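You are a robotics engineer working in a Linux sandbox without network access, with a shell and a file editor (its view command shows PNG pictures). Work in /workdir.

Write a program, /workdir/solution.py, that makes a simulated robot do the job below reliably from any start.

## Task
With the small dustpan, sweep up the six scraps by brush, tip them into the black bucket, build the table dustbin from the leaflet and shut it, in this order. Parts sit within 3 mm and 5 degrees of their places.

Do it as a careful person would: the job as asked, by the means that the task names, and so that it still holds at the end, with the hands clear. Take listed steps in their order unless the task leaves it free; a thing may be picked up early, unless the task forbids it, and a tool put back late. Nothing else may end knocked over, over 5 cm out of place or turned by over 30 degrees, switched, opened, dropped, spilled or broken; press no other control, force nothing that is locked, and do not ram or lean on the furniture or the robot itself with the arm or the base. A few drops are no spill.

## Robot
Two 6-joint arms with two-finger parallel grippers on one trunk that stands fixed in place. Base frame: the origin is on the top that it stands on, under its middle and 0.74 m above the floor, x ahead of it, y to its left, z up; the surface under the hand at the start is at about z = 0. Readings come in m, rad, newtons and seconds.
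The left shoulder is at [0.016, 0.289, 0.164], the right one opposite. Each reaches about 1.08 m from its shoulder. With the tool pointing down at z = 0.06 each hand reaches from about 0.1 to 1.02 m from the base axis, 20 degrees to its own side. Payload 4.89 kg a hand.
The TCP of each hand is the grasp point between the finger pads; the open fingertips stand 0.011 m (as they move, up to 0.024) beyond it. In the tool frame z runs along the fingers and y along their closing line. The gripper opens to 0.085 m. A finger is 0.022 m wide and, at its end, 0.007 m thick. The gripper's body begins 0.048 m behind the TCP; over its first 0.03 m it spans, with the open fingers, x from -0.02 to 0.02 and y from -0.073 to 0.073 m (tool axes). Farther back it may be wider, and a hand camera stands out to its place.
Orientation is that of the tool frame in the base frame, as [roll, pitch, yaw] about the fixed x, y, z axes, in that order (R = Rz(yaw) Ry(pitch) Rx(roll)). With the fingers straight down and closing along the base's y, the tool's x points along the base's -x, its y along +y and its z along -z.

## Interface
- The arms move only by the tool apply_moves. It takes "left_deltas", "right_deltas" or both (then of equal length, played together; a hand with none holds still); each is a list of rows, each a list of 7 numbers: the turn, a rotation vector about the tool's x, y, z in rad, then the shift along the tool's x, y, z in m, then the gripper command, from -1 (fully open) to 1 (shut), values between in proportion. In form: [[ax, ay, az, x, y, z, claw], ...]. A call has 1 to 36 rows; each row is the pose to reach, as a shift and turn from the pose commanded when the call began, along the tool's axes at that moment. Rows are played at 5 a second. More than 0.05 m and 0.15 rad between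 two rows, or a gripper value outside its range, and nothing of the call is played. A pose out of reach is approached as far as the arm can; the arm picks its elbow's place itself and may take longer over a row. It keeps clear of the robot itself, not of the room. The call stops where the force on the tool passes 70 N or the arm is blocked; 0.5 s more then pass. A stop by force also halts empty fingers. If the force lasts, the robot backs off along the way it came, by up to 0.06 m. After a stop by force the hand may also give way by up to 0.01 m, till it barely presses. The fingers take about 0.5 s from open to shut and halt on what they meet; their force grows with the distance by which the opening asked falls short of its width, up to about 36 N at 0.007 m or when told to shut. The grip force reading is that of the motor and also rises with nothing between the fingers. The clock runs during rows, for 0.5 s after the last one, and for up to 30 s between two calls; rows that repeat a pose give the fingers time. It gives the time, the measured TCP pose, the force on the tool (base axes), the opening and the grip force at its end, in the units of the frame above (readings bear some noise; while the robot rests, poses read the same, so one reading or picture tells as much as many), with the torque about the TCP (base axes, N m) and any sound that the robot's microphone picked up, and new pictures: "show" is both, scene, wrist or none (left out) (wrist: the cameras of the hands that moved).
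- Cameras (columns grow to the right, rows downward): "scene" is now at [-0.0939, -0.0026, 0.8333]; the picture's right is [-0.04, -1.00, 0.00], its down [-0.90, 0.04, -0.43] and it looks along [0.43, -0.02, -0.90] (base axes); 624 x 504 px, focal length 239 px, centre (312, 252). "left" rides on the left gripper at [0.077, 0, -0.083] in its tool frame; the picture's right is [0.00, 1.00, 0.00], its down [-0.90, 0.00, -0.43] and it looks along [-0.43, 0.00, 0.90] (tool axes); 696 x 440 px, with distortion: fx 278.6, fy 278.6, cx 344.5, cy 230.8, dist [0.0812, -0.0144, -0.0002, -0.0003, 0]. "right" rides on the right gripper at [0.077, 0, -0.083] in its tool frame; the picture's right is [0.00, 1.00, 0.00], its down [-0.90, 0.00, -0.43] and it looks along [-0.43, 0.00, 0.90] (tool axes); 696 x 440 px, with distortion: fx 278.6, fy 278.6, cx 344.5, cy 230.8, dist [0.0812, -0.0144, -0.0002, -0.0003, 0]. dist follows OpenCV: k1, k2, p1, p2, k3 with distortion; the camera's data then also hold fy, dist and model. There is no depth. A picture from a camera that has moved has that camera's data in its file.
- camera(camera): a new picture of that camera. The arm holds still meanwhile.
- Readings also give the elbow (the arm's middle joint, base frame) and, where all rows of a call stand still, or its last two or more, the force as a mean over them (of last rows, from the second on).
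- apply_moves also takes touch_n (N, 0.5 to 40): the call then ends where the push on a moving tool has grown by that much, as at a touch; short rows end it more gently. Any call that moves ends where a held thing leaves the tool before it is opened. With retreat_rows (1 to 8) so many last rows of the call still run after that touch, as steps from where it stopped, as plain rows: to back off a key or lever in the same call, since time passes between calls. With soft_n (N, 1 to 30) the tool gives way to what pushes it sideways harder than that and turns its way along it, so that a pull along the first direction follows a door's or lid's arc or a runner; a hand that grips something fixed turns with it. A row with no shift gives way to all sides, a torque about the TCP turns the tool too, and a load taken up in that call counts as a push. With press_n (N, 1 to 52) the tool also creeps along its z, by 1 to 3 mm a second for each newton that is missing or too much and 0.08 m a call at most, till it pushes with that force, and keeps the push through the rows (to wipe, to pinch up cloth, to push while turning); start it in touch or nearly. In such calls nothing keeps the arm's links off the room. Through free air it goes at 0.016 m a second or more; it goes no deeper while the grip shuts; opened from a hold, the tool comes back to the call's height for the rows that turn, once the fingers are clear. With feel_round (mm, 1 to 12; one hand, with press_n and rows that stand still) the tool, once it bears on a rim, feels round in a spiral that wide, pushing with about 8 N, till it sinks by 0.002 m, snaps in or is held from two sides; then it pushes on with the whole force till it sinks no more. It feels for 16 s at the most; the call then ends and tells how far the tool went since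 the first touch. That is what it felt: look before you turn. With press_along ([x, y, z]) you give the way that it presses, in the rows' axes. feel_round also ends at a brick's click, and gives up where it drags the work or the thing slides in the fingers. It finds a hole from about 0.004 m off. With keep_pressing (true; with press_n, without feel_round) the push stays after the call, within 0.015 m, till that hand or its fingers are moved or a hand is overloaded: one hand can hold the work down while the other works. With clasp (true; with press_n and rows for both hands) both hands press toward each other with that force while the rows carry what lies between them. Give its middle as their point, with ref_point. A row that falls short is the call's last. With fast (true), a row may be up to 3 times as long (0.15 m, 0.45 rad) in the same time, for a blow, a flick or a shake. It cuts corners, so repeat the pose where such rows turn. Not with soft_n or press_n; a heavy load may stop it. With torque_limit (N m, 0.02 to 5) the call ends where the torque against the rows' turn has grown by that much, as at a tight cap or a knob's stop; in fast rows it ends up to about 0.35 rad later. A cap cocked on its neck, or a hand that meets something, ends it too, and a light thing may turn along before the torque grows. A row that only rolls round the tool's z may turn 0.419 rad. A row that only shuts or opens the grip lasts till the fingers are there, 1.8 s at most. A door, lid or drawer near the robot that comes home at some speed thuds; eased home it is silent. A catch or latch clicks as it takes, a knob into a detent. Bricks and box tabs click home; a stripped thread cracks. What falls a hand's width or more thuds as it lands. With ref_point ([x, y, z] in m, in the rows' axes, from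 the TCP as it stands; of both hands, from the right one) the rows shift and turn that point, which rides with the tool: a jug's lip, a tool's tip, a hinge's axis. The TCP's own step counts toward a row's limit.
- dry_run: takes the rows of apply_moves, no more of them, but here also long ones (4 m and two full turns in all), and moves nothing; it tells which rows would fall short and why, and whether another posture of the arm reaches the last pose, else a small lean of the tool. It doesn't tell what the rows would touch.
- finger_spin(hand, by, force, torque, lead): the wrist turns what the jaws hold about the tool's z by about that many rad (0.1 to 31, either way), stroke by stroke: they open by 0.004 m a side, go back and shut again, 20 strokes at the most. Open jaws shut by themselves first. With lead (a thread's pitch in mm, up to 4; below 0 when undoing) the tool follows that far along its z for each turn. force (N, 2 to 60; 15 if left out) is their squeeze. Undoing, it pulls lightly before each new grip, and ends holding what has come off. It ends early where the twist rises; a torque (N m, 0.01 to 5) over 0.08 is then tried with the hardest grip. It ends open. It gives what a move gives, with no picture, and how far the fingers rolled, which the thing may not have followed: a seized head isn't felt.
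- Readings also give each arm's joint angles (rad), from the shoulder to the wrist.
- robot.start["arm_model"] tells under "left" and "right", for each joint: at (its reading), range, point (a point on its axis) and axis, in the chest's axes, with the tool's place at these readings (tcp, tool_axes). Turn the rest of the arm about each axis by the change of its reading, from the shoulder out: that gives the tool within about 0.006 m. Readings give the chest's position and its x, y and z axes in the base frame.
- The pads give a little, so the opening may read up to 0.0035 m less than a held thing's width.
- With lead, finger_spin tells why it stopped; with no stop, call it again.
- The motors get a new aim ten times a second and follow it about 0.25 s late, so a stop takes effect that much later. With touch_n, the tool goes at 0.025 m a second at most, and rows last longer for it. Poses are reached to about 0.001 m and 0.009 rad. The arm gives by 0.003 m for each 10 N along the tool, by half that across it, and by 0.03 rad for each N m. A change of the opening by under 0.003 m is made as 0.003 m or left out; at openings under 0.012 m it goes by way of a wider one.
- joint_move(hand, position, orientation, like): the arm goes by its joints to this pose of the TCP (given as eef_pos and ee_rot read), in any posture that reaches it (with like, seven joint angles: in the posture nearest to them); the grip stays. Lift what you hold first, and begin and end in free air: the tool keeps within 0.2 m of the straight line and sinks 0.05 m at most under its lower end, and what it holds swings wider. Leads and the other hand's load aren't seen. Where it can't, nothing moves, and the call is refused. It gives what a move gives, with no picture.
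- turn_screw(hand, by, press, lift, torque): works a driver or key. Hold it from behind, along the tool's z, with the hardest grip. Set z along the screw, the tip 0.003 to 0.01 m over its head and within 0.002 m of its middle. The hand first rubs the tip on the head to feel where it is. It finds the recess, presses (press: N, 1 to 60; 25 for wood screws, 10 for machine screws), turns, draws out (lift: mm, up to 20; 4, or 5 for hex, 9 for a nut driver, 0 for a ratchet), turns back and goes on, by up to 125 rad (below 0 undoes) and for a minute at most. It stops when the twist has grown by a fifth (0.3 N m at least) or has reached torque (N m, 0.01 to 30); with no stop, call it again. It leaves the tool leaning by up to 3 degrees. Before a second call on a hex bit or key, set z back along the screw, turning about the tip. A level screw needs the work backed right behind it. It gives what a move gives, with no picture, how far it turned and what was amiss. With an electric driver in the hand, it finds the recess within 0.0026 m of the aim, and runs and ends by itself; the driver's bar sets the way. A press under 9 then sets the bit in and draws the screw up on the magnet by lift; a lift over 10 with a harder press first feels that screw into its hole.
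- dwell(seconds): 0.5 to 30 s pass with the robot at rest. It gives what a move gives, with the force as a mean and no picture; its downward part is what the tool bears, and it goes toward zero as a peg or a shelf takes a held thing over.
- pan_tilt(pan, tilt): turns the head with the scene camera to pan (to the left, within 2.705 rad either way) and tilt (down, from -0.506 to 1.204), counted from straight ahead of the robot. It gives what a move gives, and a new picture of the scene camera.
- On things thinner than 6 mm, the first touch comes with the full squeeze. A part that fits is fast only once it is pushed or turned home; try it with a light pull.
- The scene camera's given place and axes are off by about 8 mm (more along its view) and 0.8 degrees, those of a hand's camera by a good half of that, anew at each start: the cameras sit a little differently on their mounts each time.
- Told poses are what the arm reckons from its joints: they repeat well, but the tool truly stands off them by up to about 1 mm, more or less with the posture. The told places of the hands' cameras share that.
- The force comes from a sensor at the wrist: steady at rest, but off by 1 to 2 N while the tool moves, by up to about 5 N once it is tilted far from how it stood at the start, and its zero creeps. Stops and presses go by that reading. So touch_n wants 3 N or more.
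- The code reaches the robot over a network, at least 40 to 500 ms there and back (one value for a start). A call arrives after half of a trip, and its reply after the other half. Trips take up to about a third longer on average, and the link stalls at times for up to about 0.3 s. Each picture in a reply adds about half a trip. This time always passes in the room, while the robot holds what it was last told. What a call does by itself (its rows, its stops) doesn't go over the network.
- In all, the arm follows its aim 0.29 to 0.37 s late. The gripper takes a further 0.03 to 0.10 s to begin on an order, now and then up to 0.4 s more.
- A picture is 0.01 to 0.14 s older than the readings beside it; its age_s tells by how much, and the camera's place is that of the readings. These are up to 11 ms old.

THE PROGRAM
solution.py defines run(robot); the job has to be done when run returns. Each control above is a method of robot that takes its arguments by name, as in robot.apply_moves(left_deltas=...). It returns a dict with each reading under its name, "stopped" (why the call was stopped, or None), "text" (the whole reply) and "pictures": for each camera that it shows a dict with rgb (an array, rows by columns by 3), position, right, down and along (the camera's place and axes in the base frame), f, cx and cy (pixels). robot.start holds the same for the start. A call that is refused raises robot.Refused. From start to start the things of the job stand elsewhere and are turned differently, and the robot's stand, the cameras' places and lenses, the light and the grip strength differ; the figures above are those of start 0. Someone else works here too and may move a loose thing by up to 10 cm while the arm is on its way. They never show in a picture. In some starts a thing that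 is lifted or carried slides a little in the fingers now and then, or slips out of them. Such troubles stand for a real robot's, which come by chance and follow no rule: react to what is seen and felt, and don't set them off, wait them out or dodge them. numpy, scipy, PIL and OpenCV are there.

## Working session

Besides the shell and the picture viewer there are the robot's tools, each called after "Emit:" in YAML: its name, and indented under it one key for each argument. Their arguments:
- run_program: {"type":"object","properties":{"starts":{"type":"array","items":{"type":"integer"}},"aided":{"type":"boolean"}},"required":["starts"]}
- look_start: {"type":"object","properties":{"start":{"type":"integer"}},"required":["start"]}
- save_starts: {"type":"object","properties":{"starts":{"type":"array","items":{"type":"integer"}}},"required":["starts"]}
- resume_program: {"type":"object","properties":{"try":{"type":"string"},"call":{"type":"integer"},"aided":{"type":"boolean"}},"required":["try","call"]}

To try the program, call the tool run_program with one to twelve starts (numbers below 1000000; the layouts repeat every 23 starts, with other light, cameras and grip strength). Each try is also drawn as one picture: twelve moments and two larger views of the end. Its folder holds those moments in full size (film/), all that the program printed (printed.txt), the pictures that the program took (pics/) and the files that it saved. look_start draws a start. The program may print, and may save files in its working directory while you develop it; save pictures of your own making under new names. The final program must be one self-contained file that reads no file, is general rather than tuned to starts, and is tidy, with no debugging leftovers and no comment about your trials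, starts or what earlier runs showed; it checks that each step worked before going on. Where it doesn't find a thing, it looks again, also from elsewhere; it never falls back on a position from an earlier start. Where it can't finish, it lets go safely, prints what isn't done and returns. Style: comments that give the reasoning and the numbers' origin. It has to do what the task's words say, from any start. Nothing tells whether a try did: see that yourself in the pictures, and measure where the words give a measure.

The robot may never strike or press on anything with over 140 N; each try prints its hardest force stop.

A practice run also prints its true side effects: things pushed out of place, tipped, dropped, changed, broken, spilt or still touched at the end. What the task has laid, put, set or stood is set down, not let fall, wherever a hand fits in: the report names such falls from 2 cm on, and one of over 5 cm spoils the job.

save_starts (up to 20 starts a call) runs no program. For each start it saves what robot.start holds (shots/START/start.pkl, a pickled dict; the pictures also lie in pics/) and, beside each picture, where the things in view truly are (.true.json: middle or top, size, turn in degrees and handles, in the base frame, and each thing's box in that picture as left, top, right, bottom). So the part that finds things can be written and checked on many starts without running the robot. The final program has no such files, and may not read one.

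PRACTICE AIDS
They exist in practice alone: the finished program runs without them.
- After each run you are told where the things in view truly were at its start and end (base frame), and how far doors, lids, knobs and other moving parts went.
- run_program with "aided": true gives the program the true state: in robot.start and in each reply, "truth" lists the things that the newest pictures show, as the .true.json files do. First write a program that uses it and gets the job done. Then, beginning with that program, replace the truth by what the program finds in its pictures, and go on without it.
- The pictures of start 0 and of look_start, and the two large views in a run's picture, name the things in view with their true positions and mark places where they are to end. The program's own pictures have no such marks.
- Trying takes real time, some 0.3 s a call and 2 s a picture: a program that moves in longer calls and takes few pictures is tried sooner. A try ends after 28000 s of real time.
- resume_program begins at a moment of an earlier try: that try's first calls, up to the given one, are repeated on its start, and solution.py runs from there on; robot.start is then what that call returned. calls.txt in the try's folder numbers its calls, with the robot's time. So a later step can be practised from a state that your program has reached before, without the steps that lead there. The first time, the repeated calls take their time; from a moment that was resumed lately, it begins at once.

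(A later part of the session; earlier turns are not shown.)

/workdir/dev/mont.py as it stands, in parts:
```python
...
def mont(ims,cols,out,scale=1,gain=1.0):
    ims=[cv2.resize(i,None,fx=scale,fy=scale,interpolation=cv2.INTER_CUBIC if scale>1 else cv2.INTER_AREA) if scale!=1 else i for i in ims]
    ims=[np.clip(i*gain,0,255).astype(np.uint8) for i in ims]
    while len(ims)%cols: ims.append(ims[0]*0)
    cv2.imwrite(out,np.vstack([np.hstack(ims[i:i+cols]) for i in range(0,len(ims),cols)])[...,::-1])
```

```bash
cd /workdir; ls; cat build.py; cat src/*.py; cat dev/x_survey.py
```

```text
build.py
dev
layouts.py
pics
plotlay.py
runs
shots
solution.py
src
start0
import glob,sys
src=''.join(open(f).read() for f in sorted(glob.glob('/workdir/src/*.py')))
extra=''.join('\n'+open(f).read() for f in sys.argv[1:])
open('/workdir/solution.py','w').write(src+extra)
compile(src+extra,'solution.py','exec')
open('/workdir/dev/lib.py','w').write(src)
print(len(src.splitlines()),'lines')
import itertools
import math

import cv2
import numpy as np
from scipy import ndimage, optimize, sparse
from scipy.spatial.transform import Rotation

HANDS = ("left", "right")
OTHER = {"left": "right", "right": "left"}
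MM = 0.001
DEG = math.pi / 180
RANDOM = np.random.default_rng(0)


class Trouble(Exception):
    """A step did not work out; the text says what was seen or felt."""


# ---------------------------------------------------------------------------------------
# Geometry. A pose is a 4 x 4 matrix; lengths are in metres and angles in radians.
# ---------------------------------------------------------------------------------------

def shift(x=0.0, y=0.0, z=0.0):
    pose = np.eye(4)
    pose[:3, 3] = x, y, z
    return pose


def turn(x=0.0, y=0.0, z=0.0):
    """The turn with this rotation vector."""
    pose = np.eye(4)
    pose[:3, :3] = cv2.Rodrigues(np.array([x, y, z], float))[0]
    return pose


def flat(x, y, yaw, z=0.0):
    return shift(x, y, z) @ turn(z=yaw)


def nudge(six):
    """A small motion, given as a shift and a rotation vector."""
    return shift(*six[:3]) @ turn(*six[3:])


def inverse(pose):
    return np.linalg.inv(pose)


def apply(pose, points):
    return np.asarray(points) @ pose[:3, :3].T + pose[:3, 3]


def rotvec(pose):
    return Rotation.from_matrix(pose[..., :3, :3]).as_rotvec()


def yaw_of(pose):
    return math.atan2(pose[1, 0] - pose[0, 1], pose[0, 0] + pose[1, 1])


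def tilt_of(pose):
    return math.acos(np.clip(pose[2, 2], -1, 1))


def wrap(angle, period=2 * math.pi):
    return (angle + period / 2) % period - period / 2


def apart(a, b):
    """The distance and the angle between two poses."""
    return np.linalg.norm(a[:3, 3] - b[:3, 3]), np.linalg.norm(rotvec(inverse(a) @ b))


def line(a, b, step=0.02, angle_step=0.1):
    """Poses on the straight way from a (left out) to b."""
    distance, angle = apart(a, b)
    count = max(1, math.ceil(max(distance / step, angle / angle_step) - 1e-9))
    part = np.arange(1, count + 1)[:, None] / count
    poses = np.tile(np.eye(4), (count, 1, 1))
    poses[:, :3, :3] = a[:3, :3] @ Rotation.from_rotvec(part * rotvec(inverse(a) @ b)).as_matrix()
    poses[:, :3, 3] = a[:3, 3] + part * (b[:3, 3] - a[:3, 3])
    return poses


def lines(poses, step=0.02, angle_step=0.1):
    return np.concatenate([line(a, b, step, angle_step) for a, b in zip(poses, poses[1:])])


def dot(a, b):
    return (a * b).sum(-1)


def norm(a):
    return np.sqrt(dot(a, a))


DOWN = np.diag([-1.0, 1.0, -1.0, 1.0])   # fingers down, closing along y, camera toward -x


# ---------------------------------------------------------------------------------------
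# The robot's body. The link lengths are those of robot.start["arm_model"]; the left arm is
# the mirror image of the right one. The robot keeps clear only of itself, so the arms are
# modelled as chains of balls to keep them off the room and the things.
# ---------------------------------------------------------------------------------------

MIRROR = {"left": np.array([1.0, -1.0, 1.0]), "right": np.ones(3)}
SHOULDER = np.array([0.06, -0.42, 0.1638])
UPPER_ARM, FOREARM, SIDE_STEP, WRIST_LINK, HAND_LENGTH = 0.425, 0.392, 0.134, 0.1, 0.242
# Joint ranges less a reserve. The elbow is stopped by the upper arm at 2.78 rad, and both it
# and the fifth joint are kept off their stretched positions, where the arm is hard to steer.
JOINT_LOW = np.array([-2.9, -1.55, 0.30, -1.05, 0.35, -2.98])
JOINT_HIGH = np.array([2.9, 1.85, 2.75, 4.65, 2.79, 2.98])
FULL_GAP = 0.085
UP = np.array([0.0, 0.0, 1.0])


def tip_reach(gap):
    """How far the fingertips stand beyond the TCP. The fingers swing on 57 mm links, from
    11 mm when open to 24 mm when shut."""
    return math.sqrt(0.0571 ** 2 - (gap / 2 - 0.0049) ** 2) - 0.0325


def joints(hand, poses):
    """Joint angles for tool poses (elbow up), and how far each lies inside the ranges."""
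    x, z = poses[:, :3, 0] * MIRROR[hand], poses[:, :3, 2] * MIRROR[hand]
    wrist = poses[:, :3, 3] * MIRROR[hand] - HAND_LENGTH * z - SHOULDER
    radius = np.maximum(np.hypot(wrist[:, 0], wrist[:, 1]), SIDE_STEP)
    q1 = np.arctan2(wrist[:, 1], wrist[:, 0]) - np.arcsin(SIDE_STEP / radius)
    ahead = np.stack([np.cos(q1), np.sin(q1), 0 * q1], 1)
    inward = np.cross(UP, ahead)
    link = np.cross(z, inward)
    q5 = np.arctan2(norm(link), dot(z, inward))
    link /= norm(link)[:, None] + 1e-12
    out, high = dot(wrist - WRIST_LINK * link, ahead), (wrist - WRIST_LINK * link)[:, 2]
    cosine = (out ** 2 + high ** 2 - UPPER_ARM ** 2 - FOREARM ** 2) / (2 * UPPER_ARM * FOREARM)
    q3 = np.arccos(np.clip(cosine, -1, 1))
    q2 = np.arctan2(out, high) - np.arctan2(FOREARM * np.sin(q3), UPPER_ARM + FOREARM * np.cos(q3))
    q4 = q2 + q3 + np.arctan2(link[:, 2], dot(link, ahead))
    q6 = np.arctan2(-dot(x, np.cross(z, link)), -dot(x, link))
    angles = np.stack([q1, q2, q3, q4, q5, q6], 1)
    reserve = np.minimum(angles - JOINT_LOW, JOINT_HIGH - angles).min(1)
    return angles, np.minimum(reserve, 10 * (radius - SIDE_STEP - 0.015))


def arm_balls(hand, poses, angles):
    """Centres (pose, ball, xyz) and radii of the balls round the arm's links, base first."""
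    q1, q2, q3 = angles[:, :1], angles[:, 1:2], angles[:, 2:3]
    ahead = np.concatenate([np.cos(q1), np.sin(q1), 0 * q1], 1)
    inward = np.cross(UP, ahead)
    shoulder = SHOULDER + 0 * ahead
    elbow = shoulder + UPPER_ARM * (np.sin(q2) * ahead + np.cos(q2) * UP)
    joint4 = elbow + FOREARM * (np.sin(q2 + q3) * ahead + np.cos(q2 + q3) * UP)
    z = poses[:, :3, 2] * MIRROR[hand]
    wrist = poses[:, :3, 3] * MIRROR[hand] - HAND_LENGTH * z
    links = ((shoulder - 0.15 * UP, shoulder + 0.02 * UP, 0.064, 4),
             (shoulder + 0.05 * inward, shoulder + 0.158 * inward, 0.06, 5),
             (shoulder + 0.138 * inward, elbow + 0.138 * inward, 0.053, 11),
             (elbow + 0.02 * inward, elbow + 0.147 * inward, 0.058, 4),
             (elbow + 0.007 * inward, joint4 + 0.007 * inward, 0.042, 10),
             (joint4 - 0.013 * inward, joint4 + 0.127 * inward, 0.043, 4),
             (joint4 + SIDE_STEP * inward, wrist, 0.043, 3),
             (wrist - 0.02 * z, wrist + 0.13 * z, 0.043, 6))
    centres = [a[:, None] + (b - a)[:, None] * np.linspace(0, 1, n)[:, None] for a, b, _, n in links]
    radii = np.concatenate([np.full(n, radius) for _, _, radius, n in links])
    return np.concatenate(centres, 1) * MIRROR[hand], radii


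LOWER_ARM = slice(0, 20)     # base, shoulder and upper arm among the arm's balls
FOREARM_BALLS = slice(24, 31)
WRIST_BALLS = slice(38, 47)


def hand_balls(gap):
    """Balls (x, y, z, radius) round the gripper and its camera, in the tool frame."""
    tip, face = tip_reach(gap), gap / 2
    balls = [(0, 0, -0.098, 0.036), (0, 0.026, -0.088, 0.024), (0, -0.026, -0.088, 0.024),
             (0.077, 0, -0.095, 0.026), (0.05, 0, -0.112, 0.022)]
    for side in (-1, 1):
        for back in (0.0035, 0.009, 0.015):       # the pad: 22 mm wide and 7 mm thick
            balls += [(x, side * (face + 0.0035), tip - back, 0.0038) for x in (-0.008, -0.003, 0.003, 0.008)]
        for x in (-1, 1):                         # the links behind the pad bulge outward
            balls += [(x * 0.0055, side * (face + 0.006), tip - 0.024, 0.006),
                      (x * 0.0055, side * (face + 0.007), tip - 0.034, 0.007),
                      (x * 0.010, side * (face + 0.009), tip - 0.046, 0.009),
                      (x * 0.007, side * (face + 0.023), tip - 0.052, 0.009),
                      (x * 0.007, side * (0.4 * face + 0.043), 0.5 * tip - 0.062, 0.012),
                      (x * 0.007, side * 0.054, 1.5 * tip - 0.102, 0.014)]
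    return np.array(balls)


# The camera mast: its foot at the origin, and the pole 0.1 m behind that.
MAST = np.array([(0, 0, 0.01, 0.052), (0, 0, 0.05, 0.05), (-0.05, 0, 0.07, 0.035)]
                + [(-0.1, 0, z, 0.028) for z in np.arange(0.08, 0.85, 0.04)])


def carried(poses, balls):
    """Centres (pose, ball, xyz) of balls that ride with the tool."""
    return balls[:, :3] @ poses[:, :3, :3].transpose(0, 2, 1) + poses[:, None, :3, 3]


def ball_gaps(a, a_radii, b, b_radii):
    """For each pose the least gap between two sets of balls; b may be the same for all poses."""
    square = dot(a, a)[..., :, None] + dot(b, b)[..., None, :] - 2 * a @ np.swapaxes(b, -1, -2)
    return (np.sqrt(np.maximum(square, 0)) - a_radii[:, None] - b_radii).min((-1, -2))


def swing(hand, a, b, winding=0):
    """Poses from a (left out) to b, along which the base joint turns one way only, so that
    the low shoulder sweeps no farther than it does at the ends. The tool turns about the
    vertical (winding adds full turns to that), which keeps a level load level."""
    ends = np.stack([a, b])
    q1 = joints(hand, ends)[0][:, 0]
    wrist = (ends[:, :3, 3] - HAND_LENGTH * ends[:, :3, 2]) * MIRROR[hand] - SHOULDER
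    out = np.sqrt(np.maximum(dot(wrist[:, :2], wrist[:, :2]) - SIDE_STEP ** 2, 0))
    yaw = yaw_of(b @ inverse(a)) + 2 * math.pi * winding
    lean = rotvec(inverse(a) @ turn(z=-yaw) @ b)
    way = math.hypot(np.ptp(q1) * (out.max() + 0.1), norm(wrist[1] - wrist[0])) + HAND_LENGTH * norm(lean)
    count = max(2, math.ceil(max(way / 0.02, math.hypot(yaw, norm(lean)) / 0.05)))
    part = np.arange(1, count + 1) / count
    q, r, high = (v[0] + part * (v[1] - v[0]) for v in (q1, out, wrist[:, 2]))
    centre = np.stack([r * np.cos(q) - SIDE_STEP * np.sin(q), r * np.sin(q) + SIDE_STEP * np.cos(q), high], 1)
    poses = np.tile(np.eye(4), (count, 1, 1))
    poses[:, :3, :3] = (Rotation.from_rotvec(part[:, None] * yaw * UP).as_matrix() @ a[:3, :3]
                        @ Rotation.from_rotvec(part[:, None] * lean).as_matrix())
    poses[:, :3, 3] = (centre + SHOULDER) * MIRROR[hand] + HAND_LENGTH * poses[:, :3, 2]
    poses[-1] = b
    return poses


# ---------------------------------------------------------------------------------------
# Driving the robot.
# ---------------------------------------------------------------------------------------

def mount_as_told():
    """The hand camera (x right, y down, z along) in the tool frame, as the task gives it."""
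    return shift(0.077, 0, -0.083) @ turn(y=-CAMERA_LEAN) @ turn(z=math.pi / 2)


CAMERA_LEAN = math.atan2(0.43, 0.903)


class Rig:
    """Keeps the commanded poses, since rows count from those and not from the readings."""

    def __init__(self, robot):
        self.robot = robot
        self.reading = robot.start
        self.aim = {hand: self.pose(hand) for hand in HANDS}
        self.claw = {hand: -1.0 for hand in HANDS}
        self.mount = {hand: mount_as_told() for hand in HANDS}
        self.heard = []

    def pose(self, hand):
        pose = shift(*self.reading[hand + "_eef_pos"])
        pose[:3, :3] = Rotation.from_euler("xyz", self.reading[hand + "_ee_rot"]).as_matrix()
        return pose

    def gap(self, hand):
        return self.reading[hand + "_finger_gap"]

    def force(self, hand):
        return np.array(self.reading[hand + "_force"])

    def rows(self, hand, poses, start=None):
        steps = inverse(self.aim[hand] if start is None else start) @ np.asarray(poses)
        return np.column_stack([rotvec(steps), steps[:, :3, 3], np.full(len(steps), self.claw[hand])]).tolist()

    def note(self, reply):
        self.reading = reply
        self.heard += [text for text in reply["text"].lower().splitlines() if text.startswith("sound")]
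        return reply["stopped"]

    def play(self, hand, poses, **options):
        """Plays one row a pose. Returns why the robot stopped, or None."""
        for first in range(0, len(poses), 36):
            chunk = poses[first:first + 36]
            stopped = self.note(self.robot.apply_moves(**{hand + "_deltas": self.rows(hand, chunk)}, **options))
            if stopped:
                self.aim[hand] = self.pose(hand)
                return stopped
            self.aim[hand] = chunk[-1].copy()
        return None

    def follow(self, hand, path, pace=1.0, **options):
        """Runs along a path at this share of the top speed (a row may be 0.05 m and 0.15 rad),
        with a soft start and stop."""
        path = np.concatenate([self.aim[hand][None], path])
        steps = inverse(path[:-1]) @ path[1:]
        cost = np.maximum(norm(steps[:, :3, 3]) / 0.047, norm(rotvec(steps)) / 0.14) / pace
        clock = np.concatenate([[0], np.cumsum(cost + 1e-9)])
        count = math.ceil(clock[-1]) + (2 if clock[-1] > 1.5 else 0)
        speed = np.minimum(1, np.minimum(np.arange(1, count + 1), np.arange(count, 0, -1)) / 2.5)
        rows = []
        for at in np.cumsum(speed) / speed.sum() * clock[-1]:
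            i = min(np.searchsorted(clock, at, side="right") - 1, len(steps) - 1)
            part = (at - clock[i]) / (clock[i + 1] - clock[i])
            rows.append(path[i] @ nudge(part * np.concatenate([steps[i, :3, 3], rotvec(steps[i])])))
        return self.play(hand, rows, **options)

    def glide(self, hand, goal, pace=1.0, **options):
        return self.follow(hand, goal[None], pace, **options)

    def rest(self, hand, rows=1):
        return self.play(hand, [self.aim[hand]] * rows)

    def grip(self, hand, gap):
        """Asks for this opening; 0 is the hardest grip."""
        self.claw[hand] = float(np.clip(1 - 2 * gap / FULL_GAP, -1, 1))
        self.rest(hand, 3)
        return self.gap(hand)


import pickle
def camera_at(x,y,z,heading,pitch):
    return flat(x,y,heading*DEG,z) @ turn(y=CAMERA_LEAN-pitch*DEG) @ DOWN @ shift(-0.077,0,0.083)
VIEWS={'right':[(0.30,-0.36,0.42,0,10),(0.36,-0.10,0.40,0,45),(0.36,-0.20,0.42,80,20),(0.42,-0.08,0.42,160,15),(0.30,0.05,0.40,-80,20),(0.22,-0.12,0.36,0,5)],
       'left':[(0.32,0.24,0.42,0,10),(0.36,0.10,0.40,0,45),(0.36,0.20,0.42,-80,20),(0.42,0.12,0.42,-160,15),(0.32,0.14,0.42,80,25),(0.22,0.08,0.40,0,5)]}
PARK={'right':shift(0.42,-0.40,0.38)@DOWN,'left':shift(0.45,0.27,0.38)@DOWN}
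def go(rig,h,T):
    best=None
    for w in (0,1,-1):
        P=swing(h,rig.aim[h],T,w); q,r=joints(h,P)
        if r.min()>0 and np.abs(np.diff(q[:,5])).max()<1: best=P;break
    if best is None: print('no path',h,T[:3,3]); return
    st=rig.follow(h,best)
    if st: print(h,st,np.round(apart(rig.pose(h),T),4),np.round(q[-1],2))
def run(robot):
    rig=Rig(robot); out=[]
    for h in HANDS:
        a=rig.aim[h].copy(); a[2,3]=max(a[2,3],0.34); rig.glide(h,a)
    for h in HANDS: go(rig,h,PARK[h])
    def shot(c):
        r=robot.camera(camera=c); out.append((c,r['pictures'][c],r.get('truth'),dict(rig.reading,pictures=None,truth=None)))
    shot('scene')
    for h in ('right','left'):
        for v in VIEWS[h]:
            go(rig,h,camera_at(*v)); shot(h)
        go(rig,h,PARK[h])
    pickle.dump(out,open('survey.pkl','wb'))
```

View /workdir/start0/pics/000_scene.png

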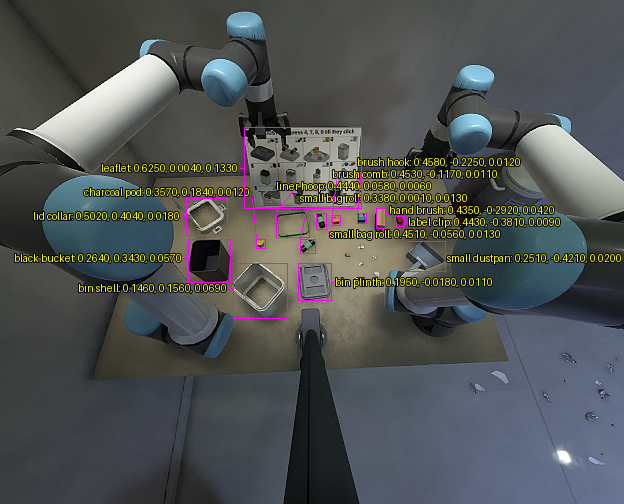

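```bash
cd /workdir; cat dev/mont.py dev/cam0.py; ls pics | head -50; ls runs; python3 - <<'E'
import pickle,json
s=pickle.load(open('runs/005_start0/shots.pkl','rb'))
print(len(s)); print(s[0][2].keys())
for t in s[9][2]['truth']: print(t)
E
```

```text
import pickle,sys,cv2,numpy as np
def mont(ims,cols,out,scale=1,gain=1.0):
    ims=[cv2.resize(i,None,fx=scale,fy=scale,interpolation=cv2.INTER_CUBIC if scale>1 else cv2.INTER_AREA) if scale!=1 else i for i in ims]
    ims=[np.clip(i*gain,0,255).astype(np.uint8) for i in ims]
    while len(ims)%cols: ims.append(ims[0]*0)
    cv2.imwrite(out,np.vstack([np.hstack(ims[i:i+cols]) for i in range(0,len(ims),cols)])[...,::-1])
import numpy as np,cv2
def proj(pic,X):
    d=X-pic['position']; z=d@pic['along']; x=d@pic['right']/z; y=d@pic['down']/z
    if 'dist' in pic:
        k1,k2,p1,p2,k3=pic['dist']; r2=np.minimum(x*x+y*y,3); g=1+k1*r2+k2*r2*r2
        x,y=x*g+2*p1*x*y+p2*(r2+2*x*x),y*g+p1*(r2+2*y*y)+2*p2*x*y
    u=np.where(z>0.01,pic['f']*x+pic['cx'],-1e4); return u,pic.get('fy',pic['f'])*y+pic['cy']
def ortho(pic,x0,x1,y0,y1,res,z=0):
    xs=np.arange(x1,x0,-res); ys=np.arange(y1,y0,-res)
    X=np.stack(np.broadcast_arrays(xs[:,None],ys[None,:],z),-1)
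    u,v=proj(pic,X); return cv2.remap(pic['rgb'],u.astype('f4'),v.astype('f4'),cv2.INTER_CUBIC)
lay.png
leaf0.png
leaf1.png
m1.png
t.png
t2.png
002_start1
004_start0
005_start0
006_start0
007_start2
008_start0
008_start1
008_start10
008_start11
008_start2
008_start3
008_start4
008_start5
008_start6
008_start7
008_start8
008_start9
009_start12
009_start13
009_start14
009_start15
009_start16
009_start17
009_start18
009_start19
009_start20
009_start21
009_start22
32
dict_keys(['stopped', 'text', 'taken', 'truth', 'pictures'])
{'name': 'small dustpan', 'centre': [0.251, -0.421, 0.02], 'size': [0.11, 0.171, 0.04], 'yaw': 37.0, 'tilt': 0, 'foot_top_z': [0.0, 0.04]}
{'name': 'black bucket', 'centre': [0.264, 0.343, 0.057], 'size': [0.118, 0.098, 0.114], 'yaw': -178.0, 'tilt': 0, 'foot_top_z': [0.0, 0.114]}
{'name': 'bin plinth', 'centre': [0.195, -0.018, 0.011], 'size': [0.13, 0.11, 0.022], 'yaw': -175.0, 'tilt': 0, 'foot_top_z': [0.0, 0.022]}
{'name': 'small bag roll', 'centre': [0.338, 0.001, 0.013], 'size': [0.025, 0.06, 0.025], 'yaw': -141.0, 'tilt': 0, 'foot_top_z': [0.0, 0.025]}
{'name': 'small bag roll', 'centre': [0.451, -0.056, 0.013], 'size': [0.025, 0.06, 0.025], 'yaw': 103.0, 'tilt': 0, 'foot_top_z': [0.0, 0.025]}
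{'name': 'charcoal pod', 'centre': [0.357, 0.184, 0.012], 'size': [0.028, 0.028, 0.024], 'yaw': 12.0, 'tilt': 0, 'foot_top_z': [0.0, 0.024]}
{'name': 'liner hoop', 'centre': [0.444, 0.058, 0.006], 'size': [0.128, 0.108, 0.012], 'yaw': -84.0, 'tilt': 0, 'foot_top_z': [0.0, 0.012]}
{'name': 'bin shell', 'centre': [0.15, 0.153, 0.069], 'size': [0.137, 0.117, 0.138], 'yaw': 47.0, 'tilt': 0, 'foot_top_z': [0.0, 0.138]}
{'name': 'lid collar', 'centre': [0.502, 0.404, 0.018], 'size': [0.186, 0.145, 0.036], 'yaw': 39.0, 'tilt': 0, 'foot_top_z': [0.0, 0.036]}
{'name': 'brush comb', 'centre': [0.453, -0.117, 0.011], 'size': [0.029, 0.03, 0.022], 'yaw': 1.0, 'tilt': 0, 'foot_top_z': [0.0, 0.022]}
{'name': 'brush hook', 'centre': [0.458, -0.225, 0.012], 'size': [0.031, 0.03, 0.024], 'yaw': 180.0, 'tilt': 0, 'foot_top_z': [0.0, 0.024]}
{'name': 'label clip', 'centre': [0.443, -0.381, 0.009], 'size': [0.042, 0.018, 0.022], 'yaw': -169.0, 'tilt': 90, 'foot_top_z': [0.0, 0.018]}
{'name': 'paper crumb', 'centre': [0.294, -0.149, 0.007], 'size': [0.023, 0.018, 0.013], 'yaw': 41.0, 'tilt': 0, 'foot_top_z': [0.0, 0.013]}
{'name': 'toffee wrapper', 'centre': [0.193, -0.178, 0.006], 'size': [0.024, 0.018, 0.014], 'yaw': -169.0, 'tilt': 15, 'foot_top_z': [-0.004, 0.017]}
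{'name': 'milk sweet wrapper', 'centre': [0.256, -0.196, 0.007], 'size': [0.025, 0.017, 0.013], 'yaw': -65.0, 'tilt': 0, 'foot_top_z': [0.0, 0.013]}
{'name': 'torn wrapper corner', 'centre': [0.329, -0.209, 0.006], 'size': [0.024, 0.017, 0.012], 'yaw': 94.0, 'tilt': 0, 'foot_top_z': [0.0, 0.012]}
```

```bash
cd /workdir; python3 - <<'E'
import pickle,sys
sys.path.insert(0,'dev')
from mont import *
s=pickle.load(open('runs/008_start0/survey.pkl','rb'))
mont([x[1]['rgb'] for x in s[1:]],3,'pics/t.png',0.8)
E
```

```text
(no output)
```

View /workdir/pics/t.png

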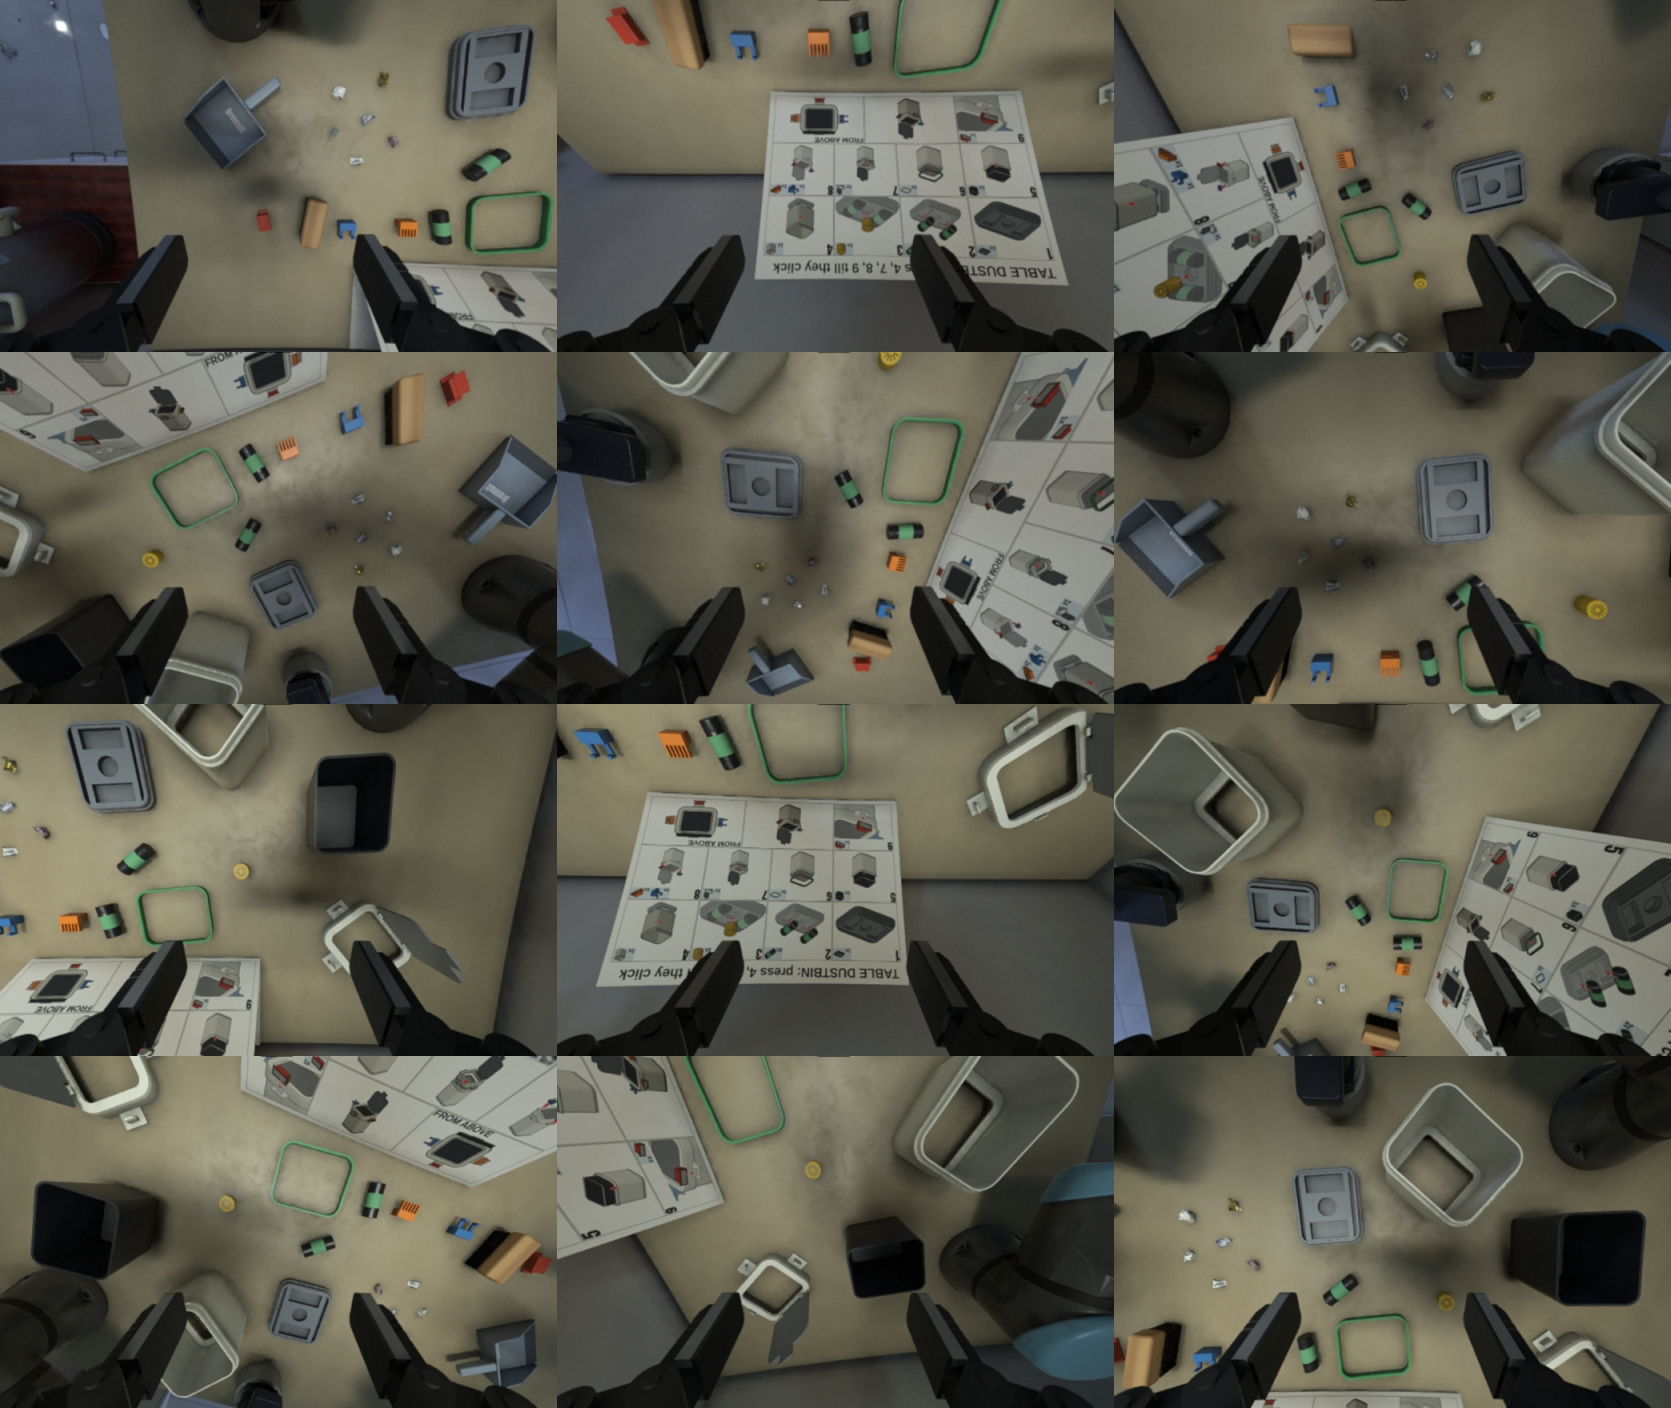

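View /workdir/pics/leaf0.png

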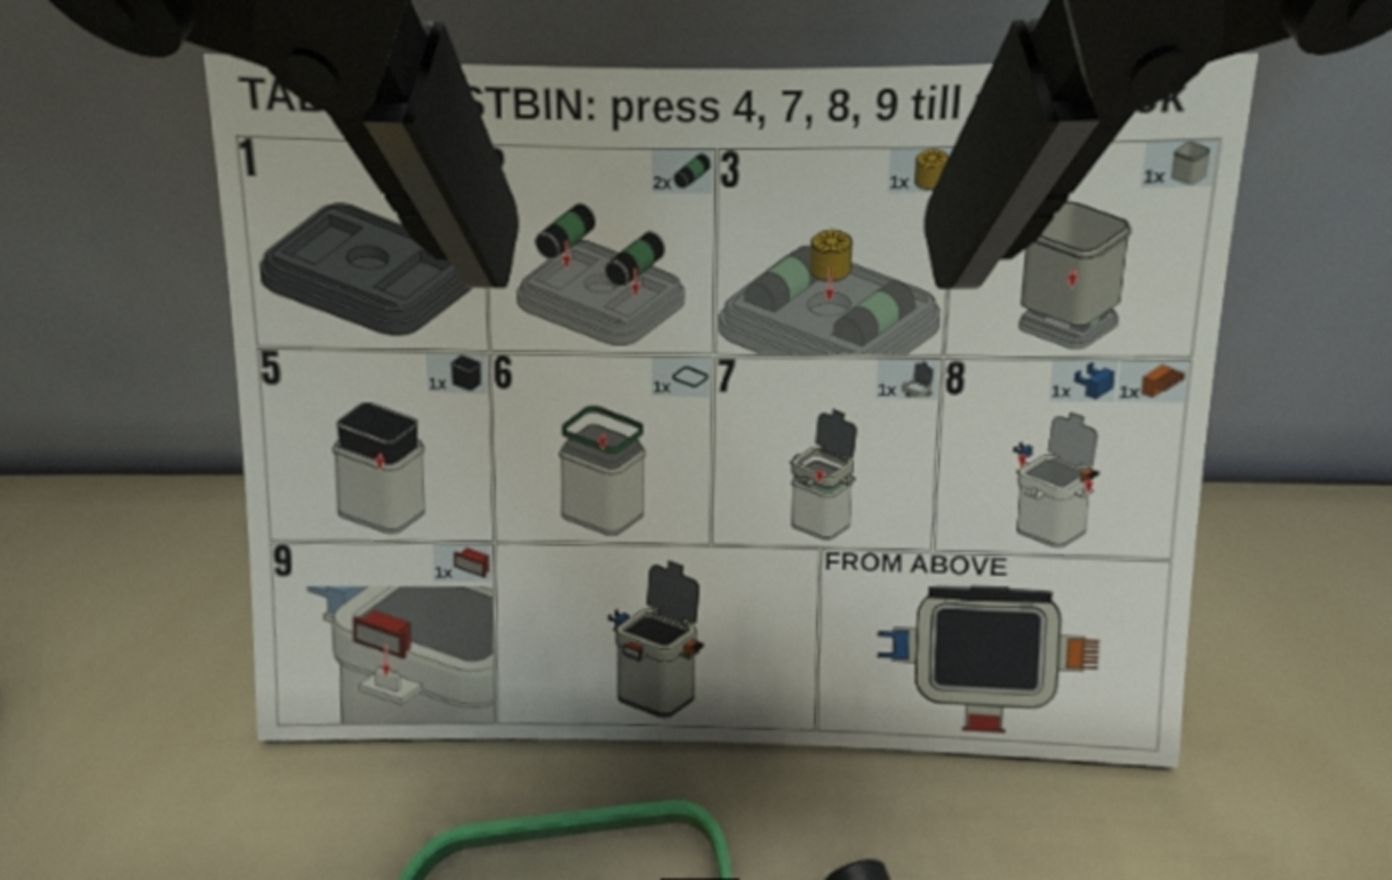

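```bash
cd /workdir; python3 - <<'E'
import pickle,sys
sys.path.insert(0,'dev')
from mont import *
s=pickle.load(open('runs/005_start0/shots.pkl','rb'))
P=[x[2]['pictures'][x[1]] for x in s]
mont([P[i]['rgb'] for i in (0,1,2,3,5,6,7,8,9,10,11,13)],3,'pics/t.png',0.9,1.2)
E
```

```text
(no output)
```

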